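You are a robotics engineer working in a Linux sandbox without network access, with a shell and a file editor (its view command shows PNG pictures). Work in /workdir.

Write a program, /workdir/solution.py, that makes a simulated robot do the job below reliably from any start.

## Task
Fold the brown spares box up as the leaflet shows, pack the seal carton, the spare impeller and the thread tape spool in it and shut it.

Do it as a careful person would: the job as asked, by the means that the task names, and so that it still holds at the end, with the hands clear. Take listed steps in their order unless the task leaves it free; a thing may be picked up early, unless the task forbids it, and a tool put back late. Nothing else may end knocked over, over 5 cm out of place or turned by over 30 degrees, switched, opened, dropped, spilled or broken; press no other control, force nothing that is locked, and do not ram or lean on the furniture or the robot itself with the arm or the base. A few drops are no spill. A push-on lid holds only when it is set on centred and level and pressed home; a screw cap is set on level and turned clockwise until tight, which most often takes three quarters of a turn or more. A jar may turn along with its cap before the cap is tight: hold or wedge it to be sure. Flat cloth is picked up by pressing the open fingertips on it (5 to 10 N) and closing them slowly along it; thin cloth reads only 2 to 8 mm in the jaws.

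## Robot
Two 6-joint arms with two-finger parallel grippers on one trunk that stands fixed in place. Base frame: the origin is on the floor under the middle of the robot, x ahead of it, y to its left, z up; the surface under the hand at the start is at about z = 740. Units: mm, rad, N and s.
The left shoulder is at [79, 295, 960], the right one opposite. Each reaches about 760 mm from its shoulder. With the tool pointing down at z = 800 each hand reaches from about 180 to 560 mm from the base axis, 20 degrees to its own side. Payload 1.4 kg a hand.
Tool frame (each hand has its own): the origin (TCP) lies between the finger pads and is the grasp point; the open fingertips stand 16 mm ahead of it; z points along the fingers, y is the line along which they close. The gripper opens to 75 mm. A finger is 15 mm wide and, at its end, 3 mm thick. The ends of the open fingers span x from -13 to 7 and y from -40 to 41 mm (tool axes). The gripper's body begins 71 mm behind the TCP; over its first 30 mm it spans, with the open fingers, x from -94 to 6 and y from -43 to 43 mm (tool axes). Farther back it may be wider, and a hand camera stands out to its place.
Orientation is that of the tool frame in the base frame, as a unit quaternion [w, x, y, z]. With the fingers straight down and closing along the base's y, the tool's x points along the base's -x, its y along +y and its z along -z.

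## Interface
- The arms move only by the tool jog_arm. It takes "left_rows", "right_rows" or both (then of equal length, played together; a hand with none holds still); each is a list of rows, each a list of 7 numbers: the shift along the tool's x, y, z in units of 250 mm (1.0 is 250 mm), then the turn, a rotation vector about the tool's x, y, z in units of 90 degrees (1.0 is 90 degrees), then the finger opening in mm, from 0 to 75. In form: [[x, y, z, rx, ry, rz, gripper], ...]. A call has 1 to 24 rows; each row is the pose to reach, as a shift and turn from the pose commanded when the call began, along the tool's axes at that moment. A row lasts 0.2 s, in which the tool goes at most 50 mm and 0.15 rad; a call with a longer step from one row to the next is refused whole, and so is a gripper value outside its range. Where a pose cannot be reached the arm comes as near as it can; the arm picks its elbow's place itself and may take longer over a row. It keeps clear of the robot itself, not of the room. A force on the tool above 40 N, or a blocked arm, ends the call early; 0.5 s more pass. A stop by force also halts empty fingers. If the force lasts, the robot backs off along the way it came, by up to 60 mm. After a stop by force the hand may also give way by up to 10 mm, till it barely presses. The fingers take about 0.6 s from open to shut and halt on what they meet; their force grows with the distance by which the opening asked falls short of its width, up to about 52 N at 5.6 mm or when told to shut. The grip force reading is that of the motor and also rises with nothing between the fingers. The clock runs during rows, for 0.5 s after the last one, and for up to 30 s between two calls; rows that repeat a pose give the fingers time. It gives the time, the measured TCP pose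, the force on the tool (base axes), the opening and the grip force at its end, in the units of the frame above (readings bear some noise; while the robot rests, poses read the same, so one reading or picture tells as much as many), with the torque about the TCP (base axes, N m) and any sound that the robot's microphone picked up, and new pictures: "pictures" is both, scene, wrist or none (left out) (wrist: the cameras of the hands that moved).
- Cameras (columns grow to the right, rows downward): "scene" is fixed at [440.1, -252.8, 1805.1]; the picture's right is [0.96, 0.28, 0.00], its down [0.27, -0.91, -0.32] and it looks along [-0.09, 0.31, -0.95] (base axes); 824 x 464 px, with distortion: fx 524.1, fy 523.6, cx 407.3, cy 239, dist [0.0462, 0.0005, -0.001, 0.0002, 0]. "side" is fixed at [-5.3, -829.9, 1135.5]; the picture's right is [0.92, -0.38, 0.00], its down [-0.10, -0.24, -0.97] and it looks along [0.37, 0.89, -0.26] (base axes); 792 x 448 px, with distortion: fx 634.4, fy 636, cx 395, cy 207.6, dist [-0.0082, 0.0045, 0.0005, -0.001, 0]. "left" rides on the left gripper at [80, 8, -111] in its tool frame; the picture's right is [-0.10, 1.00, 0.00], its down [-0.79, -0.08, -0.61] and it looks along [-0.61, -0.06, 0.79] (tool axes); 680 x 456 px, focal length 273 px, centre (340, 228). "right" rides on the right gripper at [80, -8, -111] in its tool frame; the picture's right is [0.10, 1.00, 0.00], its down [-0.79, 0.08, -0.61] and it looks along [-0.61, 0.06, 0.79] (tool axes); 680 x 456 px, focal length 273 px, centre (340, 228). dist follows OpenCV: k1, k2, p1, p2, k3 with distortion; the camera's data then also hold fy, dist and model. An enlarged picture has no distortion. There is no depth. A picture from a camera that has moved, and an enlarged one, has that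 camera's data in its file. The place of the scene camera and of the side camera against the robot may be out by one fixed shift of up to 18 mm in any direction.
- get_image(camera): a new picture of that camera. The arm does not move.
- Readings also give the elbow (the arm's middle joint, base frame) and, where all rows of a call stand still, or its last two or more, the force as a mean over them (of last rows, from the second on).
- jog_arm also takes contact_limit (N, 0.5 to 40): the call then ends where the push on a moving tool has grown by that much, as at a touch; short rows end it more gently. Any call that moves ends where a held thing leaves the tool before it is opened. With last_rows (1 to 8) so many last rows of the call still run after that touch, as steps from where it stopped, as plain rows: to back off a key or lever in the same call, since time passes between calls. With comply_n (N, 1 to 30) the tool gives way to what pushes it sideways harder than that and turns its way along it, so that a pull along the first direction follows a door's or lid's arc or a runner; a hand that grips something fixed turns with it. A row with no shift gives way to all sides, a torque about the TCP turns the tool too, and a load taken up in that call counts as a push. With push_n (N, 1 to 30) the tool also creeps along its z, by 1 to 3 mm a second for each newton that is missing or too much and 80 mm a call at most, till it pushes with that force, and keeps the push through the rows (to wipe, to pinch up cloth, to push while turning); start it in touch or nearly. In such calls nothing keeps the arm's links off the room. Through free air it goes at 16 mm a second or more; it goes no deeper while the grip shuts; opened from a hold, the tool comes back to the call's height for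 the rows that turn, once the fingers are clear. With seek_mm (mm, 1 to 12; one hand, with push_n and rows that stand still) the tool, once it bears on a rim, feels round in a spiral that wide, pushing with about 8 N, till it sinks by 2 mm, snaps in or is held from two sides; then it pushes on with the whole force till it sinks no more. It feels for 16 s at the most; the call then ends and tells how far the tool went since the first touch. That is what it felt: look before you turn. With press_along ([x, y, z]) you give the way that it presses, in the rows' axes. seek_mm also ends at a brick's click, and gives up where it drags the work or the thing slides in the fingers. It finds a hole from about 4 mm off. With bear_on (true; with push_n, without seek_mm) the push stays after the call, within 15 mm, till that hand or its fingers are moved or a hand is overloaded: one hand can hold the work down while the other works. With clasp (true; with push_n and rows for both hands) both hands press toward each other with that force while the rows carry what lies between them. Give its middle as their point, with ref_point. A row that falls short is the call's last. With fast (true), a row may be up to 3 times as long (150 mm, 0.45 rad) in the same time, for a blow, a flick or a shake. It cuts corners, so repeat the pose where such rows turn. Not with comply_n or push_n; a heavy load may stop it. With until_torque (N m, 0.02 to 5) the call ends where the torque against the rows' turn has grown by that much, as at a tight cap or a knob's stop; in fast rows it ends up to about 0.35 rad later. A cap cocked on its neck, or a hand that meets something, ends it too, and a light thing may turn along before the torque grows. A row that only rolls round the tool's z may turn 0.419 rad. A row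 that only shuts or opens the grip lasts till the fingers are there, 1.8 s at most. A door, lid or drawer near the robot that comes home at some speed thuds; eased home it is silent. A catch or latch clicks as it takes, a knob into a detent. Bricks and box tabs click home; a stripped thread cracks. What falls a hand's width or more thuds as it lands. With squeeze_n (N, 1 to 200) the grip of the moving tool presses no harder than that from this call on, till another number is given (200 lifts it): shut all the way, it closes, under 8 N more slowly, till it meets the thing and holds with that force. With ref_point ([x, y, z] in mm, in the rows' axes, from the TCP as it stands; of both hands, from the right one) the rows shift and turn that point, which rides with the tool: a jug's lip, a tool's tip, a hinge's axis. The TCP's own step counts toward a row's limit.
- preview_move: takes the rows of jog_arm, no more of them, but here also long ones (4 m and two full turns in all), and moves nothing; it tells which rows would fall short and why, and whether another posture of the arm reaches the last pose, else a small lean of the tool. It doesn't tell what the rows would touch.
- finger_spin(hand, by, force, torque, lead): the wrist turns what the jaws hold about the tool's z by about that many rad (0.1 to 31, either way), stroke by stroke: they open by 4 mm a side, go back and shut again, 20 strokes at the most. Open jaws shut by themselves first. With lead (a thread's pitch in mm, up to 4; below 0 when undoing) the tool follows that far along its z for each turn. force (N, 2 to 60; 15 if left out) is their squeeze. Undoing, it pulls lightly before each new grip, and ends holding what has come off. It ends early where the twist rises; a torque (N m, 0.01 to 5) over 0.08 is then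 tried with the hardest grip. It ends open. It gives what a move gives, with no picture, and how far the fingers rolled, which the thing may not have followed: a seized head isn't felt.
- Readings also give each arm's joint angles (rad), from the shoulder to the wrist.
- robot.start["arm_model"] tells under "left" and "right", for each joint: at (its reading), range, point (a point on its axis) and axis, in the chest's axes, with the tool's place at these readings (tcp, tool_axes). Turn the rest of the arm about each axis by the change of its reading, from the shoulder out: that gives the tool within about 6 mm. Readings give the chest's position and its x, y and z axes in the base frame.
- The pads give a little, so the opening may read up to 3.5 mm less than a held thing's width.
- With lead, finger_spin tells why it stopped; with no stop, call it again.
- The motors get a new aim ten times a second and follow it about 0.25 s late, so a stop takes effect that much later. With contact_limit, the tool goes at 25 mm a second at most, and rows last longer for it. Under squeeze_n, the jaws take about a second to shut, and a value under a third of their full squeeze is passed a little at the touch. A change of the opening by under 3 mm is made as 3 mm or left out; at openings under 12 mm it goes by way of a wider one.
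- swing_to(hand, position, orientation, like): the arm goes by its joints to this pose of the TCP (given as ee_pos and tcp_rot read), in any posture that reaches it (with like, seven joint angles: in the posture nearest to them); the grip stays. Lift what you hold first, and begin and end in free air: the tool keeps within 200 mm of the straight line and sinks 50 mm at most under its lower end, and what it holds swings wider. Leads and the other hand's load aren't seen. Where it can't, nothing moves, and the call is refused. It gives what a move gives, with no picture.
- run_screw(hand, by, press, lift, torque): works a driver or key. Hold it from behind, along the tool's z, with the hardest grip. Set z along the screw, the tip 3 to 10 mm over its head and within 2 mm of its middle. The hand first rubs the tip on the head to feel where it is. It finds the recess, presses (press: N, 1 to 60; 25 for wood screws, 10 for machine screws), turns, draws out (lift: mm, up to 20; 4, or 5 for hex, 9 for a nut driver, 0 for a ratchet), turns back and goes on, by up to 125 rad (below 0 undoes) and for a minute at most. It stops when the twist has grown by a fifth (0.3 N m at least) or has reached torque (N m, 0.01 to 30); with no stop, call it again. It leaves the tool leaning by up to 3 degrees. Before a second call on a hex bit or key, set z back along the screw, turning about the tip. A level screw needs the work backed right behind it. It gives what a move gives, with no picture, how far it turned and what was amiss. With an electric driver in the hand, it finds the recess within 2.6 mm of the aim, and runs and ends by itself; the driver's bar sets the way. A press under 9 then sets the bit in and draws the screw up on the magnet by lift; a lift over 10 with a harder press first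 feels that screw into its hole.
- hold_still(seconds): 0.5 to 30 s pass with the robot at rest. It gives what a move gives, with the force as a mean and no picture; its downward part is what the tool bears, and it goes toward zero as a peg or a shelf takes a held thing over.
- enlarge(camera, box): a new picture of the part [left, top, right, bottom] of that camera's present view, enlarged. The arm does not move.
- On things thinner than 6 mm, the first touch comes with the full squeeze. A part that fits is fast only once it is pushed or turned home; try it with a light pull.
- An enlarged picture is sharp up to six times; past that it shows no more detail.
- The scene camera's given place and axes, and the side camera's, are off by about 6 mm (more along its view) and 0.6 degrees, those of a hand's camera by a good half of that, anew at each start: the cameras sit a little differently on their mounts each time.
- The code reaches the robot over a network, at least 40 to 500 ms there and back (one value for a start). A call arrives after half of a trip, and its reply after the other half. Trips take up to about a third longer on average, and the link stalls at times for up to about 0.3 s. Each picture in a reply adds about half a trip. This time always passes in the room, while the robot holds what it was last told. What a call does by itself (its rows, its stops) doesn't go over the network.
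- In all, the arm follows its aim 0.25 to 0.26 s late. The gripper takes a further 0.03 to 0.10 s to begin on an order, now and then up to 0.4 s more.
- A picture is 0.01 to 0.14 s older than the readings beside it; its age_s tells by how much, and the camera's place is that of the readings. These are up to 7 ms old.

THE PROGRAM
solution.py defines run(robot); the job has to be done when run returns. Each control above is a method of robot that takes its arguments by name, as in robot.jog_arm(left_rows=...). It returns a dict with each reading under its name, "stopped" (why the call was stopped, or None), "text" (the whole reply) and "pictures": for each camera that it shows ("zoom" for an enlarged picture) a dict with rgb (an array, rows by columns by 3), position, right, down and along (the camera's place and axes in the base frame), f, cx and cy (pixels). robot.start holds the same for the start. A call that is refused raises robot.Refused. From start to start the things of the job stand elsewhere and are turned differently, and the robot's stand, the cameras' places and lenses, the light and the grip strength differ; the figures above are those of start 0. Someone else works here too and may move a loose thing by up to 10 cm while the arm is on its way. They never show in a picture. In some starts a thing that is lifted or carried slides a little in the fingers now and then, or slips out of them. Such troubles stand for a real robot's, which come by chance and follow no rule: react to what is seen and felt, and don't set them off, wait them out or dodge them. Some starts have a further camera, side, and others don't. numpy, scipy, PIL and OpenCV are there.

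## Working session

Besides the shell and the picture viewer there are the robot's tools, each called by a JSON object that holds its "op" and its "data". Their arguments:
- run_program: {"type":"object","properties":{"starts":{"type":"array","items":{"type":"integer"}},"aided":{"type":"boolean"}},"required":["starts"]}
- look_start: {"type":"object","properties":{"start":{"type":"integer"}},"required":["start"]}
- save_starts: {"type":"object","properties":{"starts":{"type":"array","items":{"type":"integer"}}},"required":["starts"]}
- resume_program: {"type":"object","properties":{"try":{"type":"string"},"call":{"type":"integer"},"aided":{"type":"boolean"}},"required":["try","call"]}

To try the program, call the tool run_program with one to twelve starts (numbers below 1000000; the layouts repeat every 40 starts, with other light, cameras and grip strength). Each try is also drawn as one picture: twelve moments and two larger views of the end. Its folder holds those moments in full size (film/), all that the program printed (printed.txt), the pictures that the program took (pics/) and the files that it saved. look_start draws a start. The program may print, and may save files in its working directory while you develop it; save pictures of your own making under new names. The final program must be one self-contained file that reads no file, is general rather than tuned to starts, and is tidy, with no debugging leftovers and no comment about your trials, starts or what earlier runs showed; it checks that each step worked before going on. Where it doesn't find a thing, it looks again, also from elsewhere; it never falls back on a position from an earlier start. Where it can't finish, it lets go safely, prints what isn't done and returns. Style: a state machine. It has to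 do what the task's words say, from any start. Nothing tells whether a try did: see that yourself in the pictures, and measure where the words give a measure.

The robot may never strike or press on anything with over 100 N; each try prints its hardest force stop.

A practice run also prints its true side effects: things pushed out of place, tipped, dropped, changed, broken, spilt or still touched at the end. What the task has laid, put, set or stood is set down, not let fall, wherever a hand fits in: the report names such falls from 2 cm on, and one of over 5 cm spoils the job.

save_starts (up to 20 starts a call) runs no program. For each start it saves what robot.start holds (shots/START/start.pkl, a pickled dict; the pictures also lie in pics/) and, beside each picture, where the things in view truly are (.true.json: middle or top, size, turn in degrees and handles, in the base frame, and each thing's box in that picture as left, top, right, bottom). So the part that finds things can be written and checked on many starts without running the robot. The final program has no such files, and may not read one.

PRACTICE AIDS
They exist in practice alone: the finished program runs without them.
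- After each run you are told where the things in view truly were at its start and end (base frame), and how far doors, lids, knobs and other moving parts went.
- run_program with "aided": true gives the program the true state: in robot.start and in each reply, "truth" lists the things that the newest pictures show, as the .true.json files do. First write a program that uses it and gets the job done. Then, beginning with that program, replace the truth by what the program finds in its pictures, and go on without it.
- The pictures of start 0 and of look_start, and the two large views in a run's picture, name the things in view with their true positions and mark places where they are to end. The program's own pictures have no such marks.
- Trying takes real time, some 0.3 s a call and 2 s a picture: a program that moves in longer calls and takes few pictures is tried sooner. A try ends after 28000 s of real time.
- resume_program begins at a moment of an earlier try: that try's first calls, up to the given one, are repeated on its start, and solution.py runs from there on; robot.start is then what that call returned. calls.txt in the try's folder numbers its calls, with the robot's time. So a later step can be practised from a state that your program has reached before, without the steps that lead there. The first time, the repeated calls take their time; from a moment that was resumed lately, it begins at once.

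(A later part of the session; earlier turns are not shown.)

```bash
cd /workdir && cat build.py && python build.py && wc final.py && sed -n 1,440p final.py
```

```text
"""python build.py -> final.py (one file); python build.py s also copies it to solution.py"""
import re,sys,ast,shutil
HEAD='''"""Folds the spares box, packs the three parts in it and shuts it.

The arms are soft and their readings are off, so a Kalman filter keeps track of the joints' offsets, the cameras'
mounts, the box's place and its creases from the card's outline in the pictures. For each step a planner picks a
hand, a grasp and a place for the box. A state machine takes the steps in the leaflet's order and checks each one.
"""
import re
from collections import Counter
from contextlib import suppress
from enum import Enum
from itertools import compress, islice, product

import cv2
import numpy as np
from scipy.ndimage import distance_transform_edt, map_coordinates
from scipy.sparse import csr_matrix
from scipy.sparse.csgraph import dijkstra
from scipy.spatial import cKDTree
from scipy.spatial.transform import Rotation
'''
def body(fn):
    L=open(fn).read().split('\n'); i=max(k for k,l in enumerate(L) if l.startswith(('import ','from ')))
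    return '\n'.join(L[i+1:]).strip('\n')
s=HEAD+'\n'+'\n\n\n'.join(body(f) for f in('core.py','sv.py','job.py'))+'\n'
s=s.replace("    def note(self, *args, **options):\n        pass\n\n","")
s='\n'.join(l for l in s.split('\n') if not re.match(r'\s*(self\.note\(|self\.label \+?= |view\.fit = )',l) and not l.endswith('# dev'))
assert 'note(' not in s.replace('note_failure(','') and '.label' not in s
ast.parse(s); open('final.py','w').write(s); print(len(s.split('\n')),'lines')
if 's' in sys.argv: shutil.copy('final.py','solution.py')
2549 lines
  2548  15971 130606 final.py
"""Folds the spares box, packs the three parts in it and shuts it.

The arms are soft and their readings are off, so a Kalman filter keeps track of the joints' offsets, the cameras'
mounts, the box's place and its creases from the card's outline in the pictures. For each step a planner picks a
hand, a grasp and a place for the box. A state machine takes the steps in the leaflet's order and checks each one.
"""
import re
from collections import Counter
from contextlib import suppress
from enum import Enum
from itertools import compress, islice, product

import cv2
import numpy as np
from scipy.ndimage import distance_transform_edt, map_coordinates
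from scipy.sparse import csr_matrix
from scipy.sparse.csgraph import dijkstra
from scipy.spatial import cKDTree
from scipy.spatial.transform import Rotation

HANDS = ('left', 'right')
BENCH = 740.0
SHELF_FRONT, SHELF_END, SHELF_BOTTOM, SHELF_TOP = 158, 420, 815, 869        # of the robot's trunk
X, Y, Z = np.eye(3)
rad, deg = np.radians, np.degrees


class Trouble(Exception):
    """A step did not go as planned."""


# ---------------------------------------------------------------- geometry

def unit(v):
    return np.asarray(v, float) / np.linalg.norm(v)


def turn(axis, angle):
    """Rotation about a unit axis by an angle in radians."""
    x, y, z = axis
    c, s = np.cos(angle), np.sin(angle)
    k = 1 - c
    return np.array([[c + x * x * k, x * y * k - z * s, x * z * k + y * s],
                     [y * x * k + z * s, c + y * y * k, y * z * k - x * s],
                     [z * x * k - y * s, z * y * k + x * s, c + z * z * k]])


def exp_rot(v):
    angle = np.linalg.norm(v)
    return turn(v / angle, angle) if angle > 1e-12 else np.eye(3)


def log_rot(R):
    return cv2.Rodrigues(R)[0].ravel() if np.trace(R) < 2.999 else np.array(
        [R[2, 1] - R[1, 2], R[0, 2] - R[2, 0], R[1, 0] - R[0, 1]]) / 2


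def from_quat(q):
    return Rotation.from_quat([*q[1:], q[0]]).as_matrix()


def upright(camera_side, lean=0.0):
    """Fingers down, the hand camera toward camera_side, the hand leaning that way by lean degrees."""
    x = unit(camera_side)
    return turn(np.cross(Z, x), rad(lean)) @ np.array([x, np.cross(x, Z), -Z]).T


def fill(outline, step):
    """Points that cover a polygon and its edges."""
    P = np.array(outline, 'f4')
    grid = np.mgrid[P[:, 0].min():P[:, 0].max():step, P[:, 1].min():P[:, 1].max():step].reshape(2, -1).T
    inside = [p for p in grid if cv2.pointPolygonTest(P, (float(p[0]), float(p[1])), False) > 0]
    rim = [a + (b - a) * t for a, b in zip(P, np.roll(P, -1, 0))
           for t in np.linspace(0, 1, int(np.linalg.norm(b - a) / step) + 2)[1:]]
    return np.array(inside + rim, float)


def shell(low, high, step=10):
    """Points on the faces of a cuboid."""
    axes = [np.linspace(a, b, int((b - a) / step) + 2) for a, b in zip(low, high)]
    grid = np.stack(np.meshgrid(*axes), -1).reshape(-1, 3)
    return grid[((grid == low) | (grid == high)).any(1)]


def outline_of(points, step=None):
    """The points that stand out when seen from above; with a step, the outermost one of each strip."""
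    if step is None:
        return points[cv2.convexHull(points[:, :2].astype('f4'), returnPoints=False).ravel()]
    strips = [(points[points[:, 1 - k] // step == strip], k) for k in (0, 1) for strip in np.unique(points[:, 1 - k] // step)]
    return np.array([strip[end(strip[:, k])] for strip, k in strips for end in (np.argmin, np.argmax)])


# ---------------------------------------------------------------- the box
# Box frame: u to the right, v toward the lid, w up from the bench under the middle of the base.

def both_halves(half):
    return half + [(-u, v) for u, v in half[::-1]]


def flipped(outline, su, sv=1):
    return [(su * u, sv * v) for u, v in outline]


SIDE = [(86.5, -63), (141.2, -63), (141.2, 63), (86.5, 63)]
EAR = [(89.5, 63), (139, 63), (139, 103), (129, 122.5), (89.5, 122.5)]
WING = [(82, 127.5), (92, 129.8), (99.2, 134.8), (110.3, 146.7), (128, 178.3), (128, 218.4), (82, 236.4)]
PANELS = {  # name: parent, a point of the crease, direction away from the crease, outline when flat
    'base': (None, None, None, both_halves([(86.5, -66.5), (86.5, 66.5)])),
    'R': ('base', (86.5, 0), (1, 0), SIDE),
    'L': ('base', (-86.5, 0), (-1, 0), flipped(SIDE, -1)),
    'RB': ('R', (115, 63), (0, 1), EAR),
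    'RF': ('R', (115, -63), (0, -1), flipped(EAR, 1, -1)),
    'LB': ('L', (-115, 63), (0, 1), flipped(EAR, -1)),
    'LF': ('L', (-115, -63), (0, -1), flipped(EAR, -1, -1)),
    'F': ('base', (0, -66.5), (0, -1), both_halves([(86.5, -66.5), (86.5, -121.5)])),
    'T': ('F', (0, -121.5), (0, -1), both_halves([(84, -121.5), (82, -128.4)])),
    'I': ('T', (0, -128.4), (0, -1),
          both_halves([(82.5, -128.4), (80, -181), (66, -181), (66, -184), (29, -184), (29, -181)])),
    'B': ('base', (0, 66.5), (0, 1), both_halves([(86, 66.5), (86, 121.6)])),
    'lid': ('B', (0, 121.6), (0, 1), both_halves([(82, 121.6), (82, 244.5)])),
    'flap': ('lid', (0, 244.5), (0, 1), both_halves([(75.8, 244.5), (64.3, 290.6)])),
    'RW': ('lid', (82, 198), (1, 0), WING),
    'LW': ('lid', (-82, 198), (-1, 0), flipped(WING, -1)),
}
NAMES = list(PANELS)
CARD = 3.0


def panel_poses(angles):
    """Rotation and shift of every panel in the box frame for crease angles in degrees."""
    poses = {'base': (np.eye(3), np.zeros(3))}
    for name in NAMES[1:]:
        parent, point, out, _ = PANELS[name]
        R = turn((out[1], -out[0], 0), rad(angles.get(name, 0)))
        point = np.array([*point, CARD / 2])
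        R0, t0 = poses[parent]
        poses[name] = R0 @ R, R0 @ (point - R @ point) + t0
    return poses


def rim_samples(outline, step=5):
    """Points along an outline with their outward normals."""
    P = np.array(outline, float)
    Q = np.roll(P, -1, 0)
    sense = np.sign(np.sum(P[:, 0] * Q[:, 1] - P[:, 1] * Q[:, 0]))
    rows = []
    for a, b in zip(P, Q):
        length = np.linalg.norm(b - a)
        d = (b - a) / length
        if length > 6:
            rows += [[*(a + d * t), sense * d[1], -sense * d[0]]
                     for t in np.linspace(3, length - 3, int(length / step) + 1)]
    return rows


def panel_map():
    """Which panel covers each millimetre of the flat blank."""
    labels = np.zeros((600, 600), 'u1')
    for i, name in enumerate(NAMES):
        cv2.fillPoly(labels, [np.round((np.array(PANELS[name][3]) + 300) * 8).astype('i4')], i + 1, shift=3)
    return labels


RIM = np.array([[i, *row] for i, name in enumerate(NAMES) for row in rim_samples(PANELS[name][3])])
FACES = {name: np.insert(fill(PANELS[name][3], 5), 2, CARD / 2, axis=1) for name in NAMES}
LABELS = panel_map()


def panel_points(angles, names=NAMES):
    return np.vstack([FACES[name] @ R.T + t for name, (R, t) in panel_poses(angles).items() if name in names])


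def first_hit(poses, eye, rays):
    """Index of the first panel that each ray meets, or -1; all in the box frame."""
    depth, which = np.full(len(rays), np.inf), np.full(len(rays), -1)
    for i, (R, t) in enumerate(poses.values()):
        e, d = R.T @ (eye - t), rays @ R
        ends = np.clip((np.array([[0], [CARD]]) - e[2]) / (d[:, 2] + 1e-12), 0, 6)
        s = np.linspace(*ends, 7)
        cell = np.clip(e[:2] + s[..., None] * d[:, :2] + 300.5, 0, 599).astype(int)
        s = np.where((LABELS[cell[..., 1], cell[..., 0]] == i + 1) & (ends[0] != ends[1]), s, np.inf).min(0)
        which[s < depth], depth = i, np.minimum(s, depth)
    return which


# ---------------------------------------------------------------- the arms

TIP = 16.0                                                    # the fingertips ahead of the TCP
STIFFNESS = np.array([80, 80, 80, 10, 10, 10.])               # N m / rad
FRICTION = np.array([4.3, 10.4, 7.9, 7.4, 7, 6.7]) * 1e-3     # rad that a moving joint trails
BACKLASH = np.array([2.5, 0.8, 0, 0, 0, 0]) * 1e-3            # rad that a link trails its motor
FLEX = np.array([1.2, 1.8, 0.8, 4, 4, 4]) * 1e-3              # rad / N m between motor and link
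JOINTS = [0, 1, 3, 4, 5, 6]
LINKS = (34, 36, 30, 38)                                      # radii of the links from the wrist to the upper arm
KEPT_CLEAR = (44, 64, 60, 60)                                 # and what the robot keeps clear round them

FINGER = fill([(6, 16), (-5, 16), (-47, -27), (-67, -39), (-95, -47), (-95, -54), (6, -54)], 6)
FINGER_THICKNESS = np.interp(-FINGER[:, 1], [-16, 10, 53], [2, 7, 23])
HAND_BODY = np.vstack([
    shell([-95, -42, -85], [8, 42, -54], 14), shell([75, -22, -133], [103, 22, -103], 14),
    shell([-20, -8, -128], [75, 8, -114], 16),
    [(-43 + 30 * np.cos(a), 30 * np.sin(a), z) for a in np.arange(0, 6.2, .52) for z in range(-150, -84, 16)]])
BALL = np.array([[np.sqrt(1 - z * z) * np.cos(2.4 * i), np.sqrt(1 - z * z) * np.sin(2.4 * i), z]
                 for i, z in enumerate(np.linspace(-.96, .96, 24))])


def other(hand):
    return HANDS[hand == 'left']


def hand_points(gap):
    """The hand's surface in the tool frame."""
    fingers = [np.c_[FINGER[:, 0], side * (gap / 2 + k * FINGER_THICKNESS), FINGER[:, 1]]
               for side in (-1, 1) for k in (0, 1)]
    return np.vstack(fingers + [HAND_BODY])


def trunk_distance(points):
    """How far points lie from the robot's trunk and its shelf."""
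    x, z = points[..., 0], points[..., 2]
    shelf = np.hypot(np.maximum(x - SHELF_FRONT, 0), z - np.clip(z, SHELF_BOTTOM, SHELF_TOP))
    return np.minimum(shelf, np.where(z < SHELF_BOTTOM + 5, x - 70, 99))


class Chain:
    """Kinematics of one arm."""

    def __init__(self, start, hand):
        model, chest = start['arm_model'][hand], np.array(start['chest position'])
        self.q0 = np.array(model['at'])[JOINTS]
        self.low, self.high = np.array(model['range'])[JOINTS].T
        self.points = np.array(model['point'])[JOINTS] + chest
        self.axes = [unit(a) for a in np.array(model['axis'])[JOINTS]]
        self.p0 = np.array(model['tcp']) + chest
        self.R0 = Rotation.from_matrix(np.array(model['tool_axes']).T).as_matrix()
        p, _, points, axes = self.links(np.array([0, 0, 0, 0, np.pi / 2, 0]))      # the arm stretched straight up
        self.foot, self.sign = points[0], np.sign(axes[0, 2])
        self.shoulder, self.upper, self.fore = np.diff(points[:4, 2] + 1j * points[:4, 0])
        self.wrist_length = points[4, 2] - points[3, 2]
        self.hand_length = np.array([p[0] - points[5, 0], 0, p[2] + TIP - points[4, 2]])

    def links(self, q):
        """The TCP's place and orientation, and the joints' places and axes."""
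        R, t, points, axes = np.eye(3), np.zeros(3), [], []
        for point, axis, angle in zip(self.points, self.axes, q - self.q0):
            points.append(R @ point + t)
            axes.append(R @ axis)
            R = R @ turn(axis, angle)
            t = points[-1] - R @ point
        return R @ self.p0 + t, R @ self.R0, np.array(points), np.array(axes)

    def tip(self, q):
        p, R = self.links(q)[:2]
        return p + TIP * R[:, 2], R

    def inverse(self, tip, R, offsets=0):
        """Joint angles that put the fingertips there, and how far they stay from their limits; takes stacks, too."""
        x, z = R[..., 0], R[..., 2]
        wrist = tip - R @ self.hand_length - self.foot
        heading = np.arctan2(wrist[..., 1], wrist[..., 0])
        ahead = np.stack([np.cos(heading), np.sin(heading), 0 * heading], -1)
        normal = np.cross(Z, ahead)
        pitch = np.arctan2((z * ahead).sum(-1), z[..., 2]) % (2 * np.pi)
        fifth = np.cross(normal, z)
        roll = np.arctan2((x * np.cross(z, fifth)).sum(-1), (x * fifth).sum(-1))
        end = wrist[..., 2] + 1j * (wrist * ahead).sum(-1) - self.shoulder - self.wrist_length * np.exp(1j * pitch)
        upper, fore = abs(self.upper), abs(self.fore)
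        cosine = (abs(end) ** 2 - upper ** 2 - fore ** 2) / (2 * upper * fore)
        elbow = np.arccos(np.clip(cosine, -1, 1)) - np.angle(self.fore / self.upper)
        lift = np.angle(end / (self.upper + self.fore * np.exp(1j * elbow)))
        side = np.arcsin(np.clip((z * normal).sum(-1), -1, 1))
        q = np.stack([self.sign * heading, lift, elbow, pitch - lift - elbow,
                      np.pi / 2 - self.sign * side, self.sign * roll], -1)
        room = np.minimum(q - offsets - self.low, self.high - q + offsets) * [1.5, 1.5, 1.5, 1.5, 1.5, 2.5]
        return q, np.minimum(room.min(-1), 2 * (0.995 - abs(cosine)))

    def solve(self, tip, R, margin=0.0, offsets=0):
        q, room = self.inverse(tip, R, offsets)
        return q if room > margin else None

    def torques(self, q, force, at):
        """Joint torques of gravity, and those that make the point `at` push with `force`."""
        p, R, points, axes = self.links(q)
        centres = np.vstack([(points[1:5] + points[2:6]) / 2, p + R @ [-30, 0, -100]])
        weights = 9.81 * np.array([1.4, 1.0, .45, .4, .9])
        gravity = [0] + [-np.cross(axes[j], weights[j - 1:] @ (centres[j - 1:] - points[j]))[2] for j in range(1, 6)]
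        return np.array(gravity) / 1000, np.cross(axes, at - points) @ force / 1000

    def surface(self, q, gap, radii=LINKS[:3]):
        """Points on the hand and on the links behind it."""
        p, R, points, _ = self.links(q)
        out = [hand_points(gap) @ R.T + p]
        for a, b, radius in zip(points[::-1], points[-2::-1], radii):
            out += [a + (b - a) * t + radius * BALL for t in np.linspace(0, 1, int(np.linalg.norm(b - a) / 30) + 2)]
        return np.vstack(out)


class Arm:
    """What one arm was last told and what it reads."""

    def __init__(self, start, hand):
        self.hand, self.chain = hand, Chain(start, hand)
        self.sense = np.zeros(6)        # the way in which each joint last moved
        self.trim = np.zeros(6)         # what it was found to stay short of its command, beyond its friction
        self.eased = 1                  # the share of the force asked for that its joints bear
        self.load = None                # points on the part that it carries, in the tool frame
        self.read(start)
        self.rest()

    def read(self, reply):
        self.q = np.array(reply[self.hand + '_joint angles'])[JOINTS]
        self.pose = np.array(reply[self.hand + '_ee_pos']), from_quat(reply[self.hand + '_tcp_rot'])
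        self.gap = reply[self.hand + '_finger_gap']
        self.squeeze = reply[self.hand + '_gripper_force']
        self.felt = np.array(reply[self.hand + '_wrist_force'])
        self.moment = np.array(reply[self.hand + '_moment'])

    def rest(self):
        """The command is about the pose that was read, as at the start and after a stop."""
        self.command, self.exact, self.grip = self.pose, False, self.gap if self.load is None else 0
        self.aim, self.force = None, np.zeros(3)

    def bend(self, q, force, at):
        """What the links turn beyond their motors, and what the motors give way to the force."""
        gravity, load = self.chain.torques(q, force, at)
        return FLEX * (gravity - [0, 8, -5, -1, 0, 0] - load) - BACKLASH * self.sense, load / STIFFNESS


# ---------------------------------------------------------------- pictures

class View:
    """One picture with its camera's data."""

    BY_SHELF = 2    # in the map of what is hidden; all else that hides is 1

    def __init__(self, picture, camera):
        self.camera, self.rgb = camera, picture['rgb']
        axes = np.array([picture['right'], picture['down'], picture['along']], float)
        self.axes, self.place = Rotation.from_matrix(axes).as_matrix(), np.array(picture['position'], float)
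        self.focal = np.array([picture['f'], picture.get('fy', picture['f'])])
        self.centre = np.array([picture['cx'], picture['cy']]) - 0.5
        self.lens = picture.get('dist')
        smooth = cv2.GaussianBlur(self.rgb.astype('f4'), (0, 0), 0.8)
        smooth *= self.white_balance(smooth)
        self.brown = smooth[..., 0] - smooth[..., 2]
        tint = np.log(smooth + 6)
        self.red, self.light, self.blue = tint[..., 0] - tint[..., 1], tint[..., 1], tint[..., 2] - tint[..., 1]
        self.card = np.where(self.red < .45, np.clip((self.red - self.blue - .26) / .08, -1, 1), -1)
        self.hidden = np.zeros(self.rgb.shape[:2], 'u1')

    def white_balance(self, rgb):
        """The gains that make the gripper, or in the scene picture the trunk's shelf, as grey as they are."""
        height, width = rgb.shape[:2]
        grey = rgb[int(.78 * height):int(.95 * height), int(.35 * width):int(.65 * width)].reshape(-1, 3)
        if self.camera not in HANDS:
            u, v = self.pixels(np.mgrid[0:130:4, -300:300:4, SHELF_TOP:SHELF_TOP + 1].reshape(3, -1).T, self.place, self.axes).astype(int).T
            shown = (u >= 0) & (u < width) & (v >= 0) & (v < height)
            grey = rgb[v[shown], u[shown]]
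        return np.median((grey[:, 1:2] + 1) / (grey + 1), 0) * (1.01, 1, 1.015) if len(grey) > 100 else 1

    def pixels(self, points, place, axes):
        d = (points - place) @ axes.T
        ab = d[..., :2] / np.maximum(d[..., 2:], 1)
        if self.lens is not None:
            k, r2, a, b = self.lens, (ab ** 2).sum(-1, keepdims=True), ab[..., :1], ab[..., 1:]
            ab = ab * (1 + k[0] * r2 + k[1] * r2 * r2) + np.concatenate(
                [2 * k[2] * a * b + k[3] * (r2 + 2 * a * a), k[2] * (r2 + 2 * b * b) + 2 * k[3] * a * b], -1)
        return ab * self.focal + self.centre

    def hide(self, points, place, axes, radius):
        """Marks what balls about these points cover."""
        depth = (points - place) @ axes[2]
        near = depth > 20
        for (u, v), d in zip(self.pixels(points[near], place, axes).clip(-9e3, 9e3), depth[near]):
            cv2.circle(self.hidden, (int(u), int(v)), int(self.focal[0] * radius / d) + 2, 1, -1)

    def hide_hull(self, points, place, axes):
        hull = cv2.convexHull(self.pixels(points, place, axes).clip(-3e3, 3e3).astype('i4'))
        cv2.fillConvexPoly(self.hidden, hull, 1)
        cv2.polylines(self.hidden, [hull], True, 1, 12)

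    def hide_shelf(self, place, axes):
        """Marks what the shelf of the robot's trunk covers."""
        pixels = np.moveaxis(np.indices(self.hidden.shape)[::-1], 0, -1)
        for height in (SHELF_BOTTOM, SHELF_TOP):
            if place[2] > height:
                spots = self.on_plane(pixels, height, place, axes)
                self.hidden[(spots[..., 0] < SHELF_FRONT) & (abs(spots[..., 1]) < SHELF_END)] = self.BY_SHELF

    def on_plane(self, pixels, height, place, axes):
        """Where the rays through these pixels meet a level plane."""
        ab = (np.asarray(pixels, float) - self.centre) / self.focal
        if self.lens is not None:
            ab = ab / (1 + self.lens[0] * (ab ** 2).sum(-1, keepdims=True) / (1 + 2 * self.lens[0] * (ab ** 2).sum(-1, keepdims=True)))
        rays = ab @ axes[:2] + axes[2]
        return place + rays * (height - place[2]) / np.minimum(rays[..., 2:], -1e-3)

    def match(self, evidence, inside, outside, near, reach, steps, place, axes):
        """The place (x, y, yaw) within reach of `near` at which points inside and outside a thing best suit a picture of evidence."""
        evidence = np.pad(np.where(self.hidden, 0, evidence), 1)
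        points, signs = np.vstack([inside, outside]), np.r_[np.ones(len(inside)), -np.ones(len(outside))]
        for step in steps:
            shifts = np.stack(np.meshgrid(*[np.arange(-r, r + 1, step) for r in reach[:2]], 0), -1).reshape(-1, 1, 3) + [*near[:2], BENCH]
            yaws, scores = near[2] + np.arange(-reach[2], reach[2] + 1e-3, step / 150), []
            for yaw in yaws:
                u, v = np.clip(self.pixels(points @ turn(Z, yaw).T + shifts, place, axes) + 1.5, 0, np.array(evidence.shape[::-1]) - 1).astype(int).T
                scores.append(signs @ evidence[v, u] / len(signs))
            i, j = np.unravel_index(np.argmax(scores), np.shape(scores))
            near, reach = np.array([*shifts[j, 0, :2], yaws[i]]), (step, step, step / 150)
        return near

    def seek(self, pixels, normals, reach):
        """How far along each normal the card ends, and how sharply."""
        steps = np.arange(-reach - 2, reach + 3)
        where = (pixels[:, None] + steps[None, :, None] * normals[:, None]).transpose(2, 0, 1)[::-1]
        along = (normals * [1, -1]).T[:, :, None]
        brown = np.mean([map_coordinates(self.brown, where + k * along, order=1, mode='nearest') for k in (-4, -2, 0, 2, 4)], 0)
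        fall = brown[:, :-2] - brown[:, 2:]
        fall[map_coordinates(self.hidden, where, order=0, mode='nearest')[:, 1:-1] > 0] = 0
        beyond = np.mean([map_coordinates(self.card, where + k * normals.T[::-1, :, None], order=1, mode='nearest') for k in (3, 5, 7)], 0)
        steps = steps[1:-1]
        best = (fall * np.interp(beyond[:, 1:-1], [0, .9], [1, .2]) * np.exp(-.35 * (steps / reach) ** 2))[:, 1:-1].argmax(1) + 1
        a, b, c = (fall[np.arange(len(fall)), best + k] for k in (-1, 0, 1))
        return steps[best] + np.clip(.5 * (a - c) / np.minimum(a - 2 * b + c, -1e-6), -.5, .5), b

    def card_ends(self, pixels, steps):
        """Whether the tint is that of card one step before each pixel and is not one step beyond."""
        before, beyond = (map_coordinates(self.card, (pixels + k * steps).T[::-1], order=1, mode='nearest') for k in (-1, 1))
        return (before > .3) & (beyond < -.3)

    def finger_apex(self, near):
        """The end of the dark finger that is expected at this pixel, or None."""
        x, y = int(near[0]) - 25, int(near[1]) - 20
        patch = cv2.GaussianBlur(self.rgb[y:y + 60, x:x + 50].astype('f4'), (0, 0), .6)
        patch = cv2.resize(patch, None, fx=4, fy=4, interpolation=cv2.INTER_CUBIC).max(2)
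        dark, bright = np.percentile(patch[-40:], 15), np.percentile(patch[:60], 30)
        mask = cv2.morphologyEx((patch < (dark + bright) / 2).astype('u1'), cv2.MORPH_OPEN, np.ones((7, 7)))
        count, labels, stats, _ = cv2.connectedComponentsWithStats(mask)
        if count < 2 or bright < 1.5 * dark:
            return None
```

```bash
cd /workdir && sed -n 640,1185p final.py
```

```text
    REST = {'left': (np.array([250, 450, 960.]), upright(-X)), 'right': (np.array([250, -480, 960.]), upright(-X))}
    PART_SQUEEZE = 20
    MOST_GIVE, MOST_LAG = .13, 84       # how far a joint and the tool may be held back before the arm counts as blocked

    def __init__(self, robot):
        self.robot, self.belief = robot, Belief()
        self.arms = {hand: Arm(robot.start, hand) for hand in HANDS}
        self.reply = robot.start
        self.obstacles, self.clicks, self.last_moved = {}, 0, HANDS[0]

    def take(self, reply):
        self.reply = reply
        self.clicks += reply['text'].partition('heard:')[2].count('click')
        for arm in self.arms.values():
            arm.read(reply)

    def joints(self, hand):
        """The true joint angles."""
        arm = self.arms[hand]
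        return arm.q + self.belief.offsets(hand) + arm.bend(arm.q, arm.force, arm.pose[0])[0]

    def tip(self, hand):
        return self.arms[hand].chain.tip(self.joints(hand))

    def solve(self, hand, tip, R, margin=.03):
        return self.arms[hand].chain.solve(tip, R, margin, self.belief.offsets(hand))

    def aim(self, hand):
        """The true joint angles that the arm was last sent to."""
        arm = self.arms[hand]
        return self.joints(hand) if arm.aim is None else arm.aim + self.belief.offsets(hand)

    def view(self, picture, camera):
        view = View(picture, camera)
        if camera in HANDS:
            arm = self.arms[camera]
            view.chain, view.q = arm.chain, self.joints(camera) - self.belief.offsets(camera)
            view.mount, view.mount_axes = arm.pose[1].T @ (view.place - arm.pose[0]), view.axes @ arm.pose[1]
            eye = view.mount + self.belief.x[Belief.MOUNT[camera]][:3], view.mount_axes
            finger = np.array([(6, 0, 16), (6, 3, 16), (-5, 0, 16), (-47, 0, -27), (-95, 0, -47), (8, 11, -15),
                               (9, 26, -53), (9, 0, -58), (-95, 26, -54), (9, 24, -66)]) + arm.gap / 2 * Y
            for points in (finger, finger * [1, -1, 1], shell([-95, -45, -100], [10, 45, -54], 200)):
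                view.hide_hull(points, *eye)
            if arm.load is not None:
                view.hide_hull(arm.load, *eye)
        for hand, arm in self.arms.items():
            if hand != camera:
                view.hide(arm.chain.surface(self.joints(hand), arm.gap, LINKS), *self.belief.camera(view), 14)
        view.hide_shelf(*self.belief.camera(view))
        return view

    def glance(self, hand):
        """A picture from a hand's camera."""
        view = self.view(self.robot.get_image(camera=hand)['pictures'][hand], hand)
        if self.arms[hand].gap > 74:
            self.belief.see_fingers(view)
        self.belief.renew(Belief.PLAY[hand], 0, [.002, .003, .003, .004, .004, .004])
        return view

    def overview(self):
        return self.view(self.robot.get_image(camera='scene')['pictures']['scene'], 'scene')

    def row(self, hand, q, grip, force, at):
        """The command that brings the links to q while the point `at` pushes with `force`."""
        arm = self.arms[hand]
        aim = q - self.belief.offsets(hand)
        if arm.aim is not None:
            arm.sense = np.clip(arm.sense + (aim - arm.aim) / .003, -1, 1)
        arm.aim, arm.force, arm.grip = aim, force, grip
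        give, (p, _, points, axes) = arm.bend(q, force, at)[1], arm.chain.links(q)
        arm.eased = 1 / max(1, np.abs(give).max() / self.MOST_GIVE, np.linalg.norm(give @ np.cross(axes, p - points)) / self.MOST_LAG)
        beyond, give = arm.bend(q, force * arm.eased, at)
        return (*arm.chain.links(aim - beyond + give + FRICTION * arm.sense + arm.trim)[:2], grip)

    def line(self, hand, tip=None, R=None, grip=None, force=None, step=20, rows=1, point=(0, 0, 0)):
        """Rows along a straight line; what is left out stays. `point` is the one that pushes, from the tips in the tool's axes."""
        arm, q = self.arms[hand], self.aim(hand)
        (tip0, R0), grip0, force0 = arm.chain.tip(q), arm.grip, arm.force
        shift = np.zeros(3) if tip is None else tip - tip0
        spin = np.zeros(3) if R is None else log_rot(R @ R0.T)
        more = np.zeros(3) if force is None else force - force0
        wider = 0 if grip is None else grip - grip0
        count = int(np.ceil(max(rows, np.linalg.norm(shift) / step, np.linalg.norm(spin) / .09, np.linalg.norm(more) / 4)))
        out = []
        for s in np.arange(1, count + 1) / count:
            t, Rs = tip0 + s * shift, exp_rot(s * spin) @ R0
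            q = self.solve(hand, t, Rs, -.02)
            if q is None:
                raise Trouble(f'the {hand} hand cannot reach {t.round()}')
            out.append(self.row(hand, q, grip0 + s * wider, force0 + s * more, t + Rs @ point))
        return out

    def play(self, hand, rows, **options):
        """Sends rows to an arm, in steps and calls that are not too long."""
        arm, self.last_moved = self.arms[hand], hand
        while rows:
            steps = []
            for (p0, R0, *_), (p, R, grip) in zip([arm.command] + rows, rows):
                spin = log_rot(R @ R0.T)
                count = int(max(np.linalg.norm(p - p0) / 45, np.linalg.norm(spin) / .135)) + 1
                steps += [(p0 + s * (p - p0), exp_rot(s * spin) @ R0, grip) for s in np.arange(1, count + 1) / count]
            (p0, R0), part, rows = arm.command, steps[:24], steps[24:]
            self.take(self.robot.jog_arm(**options, **{hand + '_rows': [
                [*map(float, R0.T @ (p - p0) / 250), *map(float, log_rot(R0.T @ R) / rad(90)), float(np.clip(grip, 0, 75))]
                for p, R, grip in part]}))
            arm.command = part[-1][:2]
            stop = self.reply['stopped'] or ('out of reach' if 'out of reach' in self.reply['text'] else '')
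            if not stop:
                continue
            second = self.arms[other(hand)]     # a stop sets the commands of both arms to their poses
            wanted, arm.command, second.command = second.command, arm.pose, second.pose
            arm.exact = second.exact = False
            if 'left the tool' not in stop:     # which is also said of card that shifts between the fingers
                arm.rest()
                second.rest()
                raise Trouble(f'a move was stopped: {stop}')
            if second.force.any():
                self.play(second.hand, [(*wanted, second.grip)] * 2)
                self.last_moved = hand
            row = re.search(r'row (\d+)', stop)
            rows = part[min(int(row.group(1)) if row else 24, len(part) - 1):] + rows

    def move(self, hand, *legs, **options):
        """Plays straight legs, each a dict of line()'s arguments."""
        self.play(hand, [row for leg in legs for row in self.line(hand, **leg)], **options)

    def make_exact(self, hand):
        """Rows count from the last command, which a stop leaves in doubt; a swing on the spot sets it anew."""
        arm = self.arms[hand]
        place, R = arm.command
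        with suppress(self.robot.Refused):
            self.take(self.robot.swing_to(hand=hand, position=place.tolist(), like=self.reply[hand + '_joint angles'],
                                          orientation=np.roll(Rotation.from_matrix(R).as_quat(), 1).tolist()))
            arm.exact = not self.reply['stopped']

    def settle(self, hand, tolerance=1.0):
        """Makes up for the joints' friction until a hand in free air is where it was sent."""
        arm, q = self.arms[hand], self.aim(hand)
        tip, _ = arm.chain.tip(q)
        _, _, points, axes = arm.chain.links(q)
        levers = np.linalg.norm(np.cross(axes, tip - points), axis=1)
        for _ in range(6):
            if np.linalg.norm(self.tip(hand)[0] - tip) < tolerance:
                break
            error = q - self.joints(hand)
            error[np.abs(error) * levers < .35 * tolerance] = 0
            sense = np.where(error, np.sign(error), arm.sense)
            arm.trim = np.clip(arm.trim + error - .15 * FRICTION * (sense - arm.sense), -.025, .025)
            arm.sense = sense
            self.play(hand, [self.row(hand, q, arm.grip, arm.force, tip)] * 2)

    def touch_down(self, hand):
        """Lowers a hand in steps until the bench bears it."""
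        arm, heights = self.arms[hand], [np.inf, self.tip(hand)[0][2]]
        for _ in range(9):
            self.shift(hand, -4 * Z)
            heights.append(self.tip(hand)[0][2])
            if heights[-3] - heights[-1] < 2.5 or heights[-2] - heights[-1] < 1.5 and arm.felt[2] > 3:
                break

    def shift(self, hand, *moves):
        """Moves a hand slowly on from where it was last sent."""
        tips = self.arms[hand].chain.tip(self.aim(hand))[0] + np.cumsum(moves, 0)
        self.move(hand, *(dict(tip=tip, step=3) for tip in tips), dict())

    def surroundings(self, hand):
        """Trees of all that a hand has to keep clear of: the things, and the other arm."""
        arm, (R, t) = self.arms[other(hand)], self.belief.box()
        return (cKDTree(np.vstack([panel_points(self.belief.angles()) @ R.T + t, *self.obstacles.values()])),
                cKDTree(arm.chain.surface(self.aim(other(hand)), arm.gap, KEPT_CLEAR)))

    def clearance(self, hand, q, gap, trees, bench=True):
        arm = self.arms[hand]
        points, wider = (arm.chain.surface(q, gap, radii) for radii in (LINKS[:3], KEPT_CLEAR))
        if arm.load is not None:
            p, R = arm.chain.links(q)[:2]
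            points = np.vstack([points, arm.load @ R.T + p])
        room = [tree.query(p, distance_upper_bound=40)[0].min() for tree, p in zip(trees, (points, wider))]
        room.append(trunk_distance(points).min())
        if room[-1] < 50:       # the robot goes by its readings when it keeps clear of itself
            room.append(trunk_distance(arm.chain.surface(q - self.belief.offsets(hand), gap)).min() - 3)
        return min(*room, points[:, 2].min() - BENCH if bench else 40, 40)

    def travel(self, hand, tip, R, grip):
        """Takes a hand through free air to a pose."""
        arm = self.arms[hand]
        if not arm.exact:
            self.make_exact(hand)
        start, goal = self.aim(hand), arm.chain.solve(tip, R)
        if goal is None:
            raise Trouble(f'the {hand} hand cannot reach {tip.round()}')
        trees, gap, arm.trim = self.surroundings(hand), max(grip, arm.gap), np.zeros(6)
        ends = [(arm.chain.tip(q)[0], self.clearance(hand, q, gap, trees)) for q in (start, goal)]

        def steps(a, b, size):
            return np.linspace(a, b, int(np.abs(b - a).max() / size) + 2)[1:]

        def free(a, b, margin):
            for q in steps(a, b, .05):
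                here = arm.chain.tip(q)[0]
                wanted = min([margin] + [room - 2 + margin / 150 * np.linalg.norm(here - end) for end, room in ends])
                if self.clearance(hand, q, gap, trees) < wanted:
                    return False
            return True

        def raised(q, by):
            t, Rq = arm.chain.tip(q)
            for way in (Z, unit(Z - Rq[:, 2]), -Rq[:, 2]):
                up = self.solve(hand, t + by * way, Rq)
                if up is not None:
                    return up
            return q - by / 400 * np.array([0, 1, 0, 0, 0, 0])

        routes = [[]] + [[raised(start, a), raised(goal, b)] for a, b in ((40, 40), (90, 40), (40, 90), (100, 100), (170, 170))]
        random, offsets = np.random.default_rng(0), self.belief.offsets(hand)
        routes += [[r[0], raised((r[0] + r[1]) / 2, 60) + random.normal(0, .25, 6), r[1]] for r in routes[1:] * 8]
        for margin, via in [(25, via) for via in routes[:14]] + [(margin, via) for margin in (16, 9) for via in routes]:
            route = [start] + [np.clip(q - offsets, arm.chain.low + .04, arm.chain.high - .04) + offsets for q in via] + [goal]
            if all(free(a, b, margin) for a, b in zip(route, route[1:])):
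                path = [q for a, b in zip(route, route[1:]) for q in steps(a, b, .055)]
                return self.play(hand, [self.row(hand, q, grip, np.zeros(3), tip) for q in path + [goal]],
                                 squeeze_n=200 if arm.load is None else self.PART_SQUEEZE)
        raise Trouble(f'the {hand} hand finds no free way to {tip.round()}')

    def park(self, hand):
        tip, R = self.REST[hand]
        if np.linalg.norm(self.tip(hand)[0] - tip) > 40:
            self.travel(hand, tip, R, 75)

    def dwell(self, seconds):
        self.take(self.robot.hold_still(seconds=seconds))

    def back_off(self, hand):
        """Sets down what a hand carries, lets go and draws the fingers out."""
        arm = self.arms[hand]
        if arm.load is not None and arm.gap > 15:
            with suppress(Trouble):
                self.move(hand, dict(tip=self.tip(hand)[0] * [1, 1, 0] + (BENCH + 5) * Z, step=5), contact_limit=8)
        arm.load, arm.aim = None, None
        tip, R = self.tip(hand)
        if tip[2] > BENCH + 200:
            return
        with suppress(Trouble):
            self.move(hand, dict(force=0 * Z, rows=2), dict(grip=min(arm.gap + (26 if arm.gap < 36 else 10), 75), rows=4), squeeze_n=200)
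        away = unit((tip - self.tip(other(hand))[0]) * [1, 1, 0])
        for aside, way in product((0, .4, 1), (-R[:, 2], unit(Z - R[:, 2]), Z)):
            if self.solve(hand, tip + 60 * (way + aside * away), R) is not None:
                with suppress(Trouble):
                    return self.move(hand, dict(tip=tip + 60 * (way + aside * away), step=8))


# ---------------------------------------------------------------- the bench, the leaflet and the parts

BENCH_SIZE = 620, 1192
LEAFLET = np.array([(x, 192 * t, 265 * t) for x in range(-210, 211, 14) for t in np.linspace(0, 1, 24)])


def bench_colour(view, belief):
    """Redness, blueness and brightness of the bench round the box."""
    ring = np.array([(r * np.cos(a), r * np.sin(a), 0) for r in (190, 240, 290) for a in np.arange(0, 6.28, .05)]) + belief.box()[1]
    u, v = np.clip(view.pixels(ring, *belief.camera(view)), 0, np.array(view.red.shape[::-1]) - 1).astype(int).T
    colours = np.c_[view.red[v, u], view.blue[v, u], view.light[v, u]][(view.hidden[v, u] == 0) & (view.card[v, u] < 0)]
    greenest = np.argsort(colours[:, 0] + colours[:, 1])
    return np.median(colours[greenest[:len(greenest) // 2]], 0)


def find_bench(view, belief, colour):
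    """The least and the greatest x and y of the bench's free top."""
    xs, ys = np.arange(40, 800, 4.), np.arange(-800, 960, 4.)
    ground = np.stack(np.meshgrid(xs, ys, BENCH, indexing='ij'), -1)[:, :, 0]
    alike = (np.hypot(view.red - colour[0], view.blue - colour[1]) < .065) & (abs(view.light - colour[2]) < .6)
    evidence = np.where((view.card > 0) | (view.hidden > 0) & (view.hidden != view.BY_SHELF), 0, 2. * alike - 1)
    evidence = map_coordinates(evidence, view.pixels(ground, *belief.camera(view)).transpose(2, 0, 1)[::-1], order=0)
    front = np.argmax(np.cumsum(evidence[xs < 450][::-1, abs(ys - 50) < 400].mean(1))[::-1])
    length, rim = BENCH_SIZE[1] // 4, -np.ones(10)
    fit = np.convolve(np.minimum(evidence[front + 8:front + 110].mean(0), .1), np.r_[2 * rim, np.ones(length), 2 * rim], 'valid')
    corner = np.array([xs[front], ys[np.argmax(fit) + len(rim)]])
    return np.array([corner, corner + BENCH_SIZE])


def find_leaflet(view, belief, colour):
    """Points on the leaflet, which leans back from its foot."""
    evidence = np.clip((view.light - colour[2] + 3 * (view.red - colour[0]) - .27) / .1, -1, 1) * (view.card < 0)
    rim = [(x, 192 * t, 265 * t) for x in (-232, 232) for t in np.linspace(0, 1, 12)] + [(x, -20, 0) for x in range(-210, 211, 14)]
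    place = view.match(evidence, LEAFLET[::7], rim, np.array([640, 150, -np.pi / 2]), (200, 360, rad(48)), (20, 5), *belief.camera(view))
    return LEAFLET @ turn(Z, place[2]).T + [*place[:2], BENCH]


def circle(radius, height):
    return [(radius * np.cos(a), radius * np.sin(a), height) for a in np.arange(20) * np.pi / 10]


class Part:
    """A thing to be packed. The jaws close along its y; its place is its x, y and yaw."""

    name, corners, slot, is_round = '', None, None, True

    def __init__(self):
        self.place, self.moved_aside = None, False
        self.spot = None        # its place in the box frame, once it is packed
        self.corners = np.array(self.corners, float)
        self.width, self.height = np.ptp(self.corners[:, 1:], axis=0)
        footprint = fill(outline_of(self.corners)[:, :2], 6)
        self.body = np.vstack([np.insert(footprint, 2, z, axis=1) for z in np.linspace(0, self.height, 4)])

    def coloured(self, view):
        """Where a picture has this part's colours."""
        raise NotImplementedError

    def catch(self, outward):
        """How far out from its middle lies the edge of its top over which a fingertip can draw it back."""
        top = self.corners[self.corners[:, 2] == self.height]
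        return (top @ turn(Z, self.place[2]).T @ outward).max()

    def points(self, place, shape=None):
        return (self.body if shape is None else shape) @ turn(Z, place[2]).T + [*place[:2], BENCH + CARD * (self.spot is not None)]

    def outline(self, view, camera, place):
        return cv2.convexHull(view.pixels(self.points(place, self.corners), *camera).clip(-3e3, 3e3).astype('f4'))[:, 0]

    def share_shown(self, view, camera, mask):
        """How much of the part shows in its colours where it is expected."""
        inside = cv2.fillConvexPoly(np.zeros_like(view.hidden), self.outline(view, camera, self.place).round().astype('i4'), 1) > 0
        return (mask & inside).sum() / (inside.sum() + 50)

    def find(self, view, camera, bounds, mask, screened):
        """The part's place in a picture, or None."""
        against = np.where(screened, 0, np.where(view.card > 0, .3, 1)).astype('f4')
        _, labels, stats, middles = cv2.connectedComponentsWithStats(cv2.morphologyEx(mask.astype('u1'), cv2.MORPH_CLOSE, np.ones((3, 3))))
        best = .55, None
        for label in 1 + np.flatnonzero(stats[1:, 4] > 40):
            place = np.array([*view.on_plane(middles[label], BENCH + self.height / 2, *camera)[:2], 0])
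            if (place[:2] > bounds[0] - 20).all() and (place[:2] < bounds[1] + 20).all():
                score, place = self.fit(view, camera, (mask & (labels == label)) - against, place)
                expected = self.place is not None and np.linalg.norm(place[:2] - self.place[:2]) < 25
                best = max(best, (score + .3 * (expected and score > .55), place), key=lambda entry: entry[0])
        return best[1]

    def fit(self, view, camera, evidence, place):
        """Lays the part's outline over a patch of its colour; gives how well they agree, and the place."""
        hull = self.outline(view, camera, place)
        size = np.ptp(hull, axis=0).max()
        if not (.25 < (evidence > 0).sum() / (cv2.contourArea(hull) + 1) < 1.6 and size < 300):
            return 0, place
        scale, corner = 60 / size, hull.mean(0) - size
        patch = cv2.warpAffine(evidence, np.c_[scale * np.eye(2), -scale * corner], (120, 120))

        def inside(place):
            corners = np.round((self.outline(view, camera, place) - corner) * scale * 16).astype('i4')
            return cv2.fillConvexPoly(np.zeros((120, 120), 'u1'), corners, 1, shift=4) > 0

        def best_of(places):
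            return max(places, key=lambda place: patch[inside(place)].sum())

        moves = np.eye(3)[:2] if self.is_round else np.diag([1, 1, .04])
        for step in (6, 4, 3, 2, 2, 1, 1, .5, .5):
            if step > 2 and not self.is_round:
                place = best_of([place + yaw * Z for yaw in rad(np.arange(-90, 90, 10))])
            for move in moves:
                place = best_of([place + k * step * move for k in (0, -1, 1, -2, 2)])
        covered = inside(place)
        hits, misses, spilt = patch[covered].clip(0).sum(), -patch[covered].clip(None, 0).sum(), patch[~covered].clip(0).sum()
        return hits / (hits + misses + spilt + 1) * (hits > .4 * covered.sum()), place


class Carton(Part):
    name, slot, is_round = 'seal carton', (-53, -12), False
    corners = list(product((-20, 20), (-27.5, 27.5), (0, 24)))

    def coloured(self, view):
        return (view.blue > .12) & (view.blue - view.red > .24)


class Impeller(Part):
    name, slot = 'spare impeller', (-5, 29)
    corners = circle(26, 0) + circle(25, 11) + circle(7, 22)

    def coloured(self, view):
        return view.red > .42


class Spool(Part):
    name, slot = 'thread tape spool', (44, -16)
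    corners = circle(27, 0) + circle(27, 18)

    def catch(self, outward):
        return -10      # the near edge of its hole

    def coloured(self, view):
        around = cv2.morphologyEx(view.light, cv2.MORPH_OPEN, np.ones((21, 21) if view.camera == 'scene' else (71, 71)))
        white = (view.light > np.maximum(around + .33, np.median(view.light[view.hidden == 0]) + .27)) & (abs(view.red - view.blue) < .27)
        return white | (view.red < -.33) & (view.blue < -.17)


class Scout:
    """Finds the bench and what is on it."""

    def __init__(self, rig):
        self.rig, self.belief = rig, rig.belief
        self.bench, self.parts = None, [Impeller(), Carton(), Spool()]

    def survey(self):
        for hand in HANDS:
            self.rig.park(hand)
        self.belief.forget()
        view = self.rig.overview()
        self.belief.x[Belief.BOX] = 440, 100, 0
        if not self.belief.find_box(view, (220, 360, np.pi), (20, 8, 3)):
            raise Trouble('the blank is not to be seen')
        self.map_bench(view)
        for hand in HANDS:      # the hands' cameras also tell how the scene camera is off
            any(self.belief.explain([glance]) > .8 for glance in self.box_views(hand))
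            self.rig.park(hand)
        view = self.rig.overview()
        if not self.belief.see_box(view):
            raise Trouble('the cameras do not agree on where the blank is')
        self.map_bench(view)
        for part in self.parts:
            self.locate(part)

    def map_bench(self, view):
        colour = bench_colour(view, self.belief)
        leaflet = self.rig.obstacles['leaflet'] = find_leaflet(view, self.belief, colour)
        view.hide(leaflet[::3], *self.belief.camera(view), 20)
        self.bench = find_bench(view, self.belief, colour)
        self.bench[1, 1] = max(self.bench[1, 1] - 30, self.rig.REST['left'][0][1] + 85)
        walls = shell([*self.bench[0] - 20, BENCH], [*self.bench[1] + 10, BENCH + 360], 14)
        self.rig.obstacles['walls'] = walls[(walls[:, :2] > self.bench[1] + 9).any(1)]
        self.spot_parts(view)

    def walls_in_front(self, view, camera):
        """Where a picture shows the outsides of the box's panels."""
        (R, t), walls = self.belief.box(), np.zeros_like(view.hidden)
        for name, (Rp, tp) in panel_poses(self.belief.angles()).items():
            if (camera[0] - t - R @ tp) @ R @ Rp[:, 2] < 0:
                corners = (np.insert(PANELS[name][3], 2, 0, axis=1) @ Rp.T + tp) @ R.T + t
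                cv2.fillPoly(walls, [view.pixels(corners, *camera).clip(-3e3, 3e3).astype('i4')], 1)
        return walls > 0

    def masks(self, view, camera):
        """Where a picture has each part's colours, and where a part might be behind something."""
        view.hide(self.rig.obstacles['leaflet'], *camera, 20)
        masks = [part.coloured(view) & (view.hidden == 0) for part in self.parts]
        return masks, np.any([*masks, view.hidden > 0, self.walls_in_front(view, camera)], 0)

    def sight(self, part, view, higher):
        """A part's place as seen by a camera that is higher than believed, or None."""
        place, axes = self.belief.camera(view)
        camera = place + higher * Z, axes
        masks, screened = self.masks(view, camera)
        return part.find(view, camera, self.bench, masks[self.parts.index(part)], screened)

    def spot_parts(self, view):
        """Notes the places of those parts that a picture shows, and gives these parts."""
        camera, (R, t), yaw, seen = self.belief.camera(view), self.belief.box(), self.belief.x[Belief.BOX][2], []
        masks, screened = self.masks(view, camera)
        for part, mask in zip(self.parts, masks):
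            if part.spot is not None:
                part.place = np.array([*(R[:2, :2] @ part.spot[:2] + t[:2]), part.spot[2] + yaw])
                share = part.share_shown(view, camera, mask)
                if share > .12 and (share < .6 or view.camera not in HANDS):     # it is there, but does not show its exact place
                    seen.append(part)
                    continue
            place = part.find(view, camera, self.bench, mask, screened)
            if place is None:
                continue
            if part.place is not None:      # of the yaws that look alike, the nearest
                place[2] = part.place[2] + (not part.is_round) * ((place[2] - part.place[2] + np.pi / 2) % np.pi - np.pi / 2)
            spot = np.array([*(place[:2] - t[:2]) @ R[:2, :2], place[2] - yaw])
            inside = self.belief.angles()['F'] > 80 and (abs(spot[:2]) < (80, 60)).all()
            if inside or part.spot is None:     # a packed part is sought outside only once it has been missed in the box
                self.put_down(part, place, spot if inside else None)
                seen.append(part)
        return seen

    def put_down(self, part, place, spot=None):
        """Notes where a part lies: on the bench, in the box, or, with no place, nowhere that is known."""
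        part.place, part.spot = place, spot
        self.rig.obstacles.pop(part.name, None)
        if place is not None and spot is None:
            self.rig.obstacles[part.name] = part.points(place)

    def viewpoints(self, hand, target):
        """Takes a hand to one pose after the other from which its camera sees a point of the bench."""
        chain = self.rig.arms[hand].chain
        self.rig.park(other(hand))
        for swerve, back, up in ((0, 60, 160), (40, 110, 150), (-40, 110, 150), (0, 220, 200), (0, 60, 230)):
            away = (chain.foot - target) * [1, 1, 0]
            back, away = max(back, np.linalg.norm(away) - 430), turn(Z, rad(swerve)) @ unit(away)
            tip, R = (target + back * away) * [1, 1, 0] + (BENCH + up) * Z, upright(away, np.clip((back - 130) / 8, 0, 20))
            q = self.rig.solve(hand, tip, R, .05)
            if q is not None and self.rig.clearance(hand, q, 75, self.rig.surroundings(hand)) > 30:
                with suppress(Trouble):
                    self.rig.travel(hand, tip, R, 75)
                    yield self.rig.glance(hand)

    def nearer_hand(self, point):
        return min(HANDS, key=lambda hand: np.linalg.norm(self.rig.arms[hand].chain.foot - point))

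    def box_views(self, hand):
        R, t = self.belief.box()
        return self.viewpoints(hand, t + 30 * R[:, 1])

    def look_round(self, outcomes):
        """Finds the box and the angles of its creases anew, from above and from both sides."""
        bent = {name: angle for name, angle in self.belief.angles().items() if abs(angle) > 8 or any(name in known for known in outcomes)}
        guesses, views = [{**bent, **outcome} for outcome in ({}, *outcomes)], [self.rig.overview()]
        self.belief.box_nudged()
        self.belief.explain(views, guesses)
        for hand in HANDS:
            views += islice(self.box_views(hand), 1)
        self.belief.box_nudged(2, 1)
        if self.belief.explain(views, guesses, 1) < .5:
            self.belief.doubt_calibration()
            raise Trouble('the box is not to be made out')

    def count_packed(self):
        """Looks into the open box; a part that is not to be seen there has to be searched for."""
        missing = set(self.parts) - set(self.spot_parts(self.rig.overview()))
        for hand in HANDS:
            views = self.viewpoints(hand, self.belief.box()[1])
            while missing and (view := next(views, None)):
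                missing -= set(self.spot_parts(view))
        for part in missing:
            self.put_down(part, None)

    def locate(self, part):
        """Searches the bench and the box for a part whose place is not known."""
        if part.place is not None:
            return
        for hand in HANDS:
            self.rig.park(hand)
        if part in self.spot_parts(self.rig.overview()):
            return
        targets = [self.belief.box()[1]] + [np.array([*self.bench[0] + (x, y), BENCH]) for y in (160, 420, 700, 980) for x in (130, 380)]
        for count, target in product((1, 3), targets):
            if any(part in self.spot_parts(view) for view in islice(self.viewpoints(self.nearer_hand(target), target), count)):
                return
        raise Trouble(f'the {part.name} is not to be seen')


# ---------------------------------------------------------------- ways of laying a hand on the box
# A pose is the place of the fingertips and the tool's axes, in the box frame.

FLAT_WIDTH = {'L': 54.7, 'R': 54.7, 'F': 55, 'I': 52.6, 'flap': 46.1, 'LW': 46, 'RW': 46}
```

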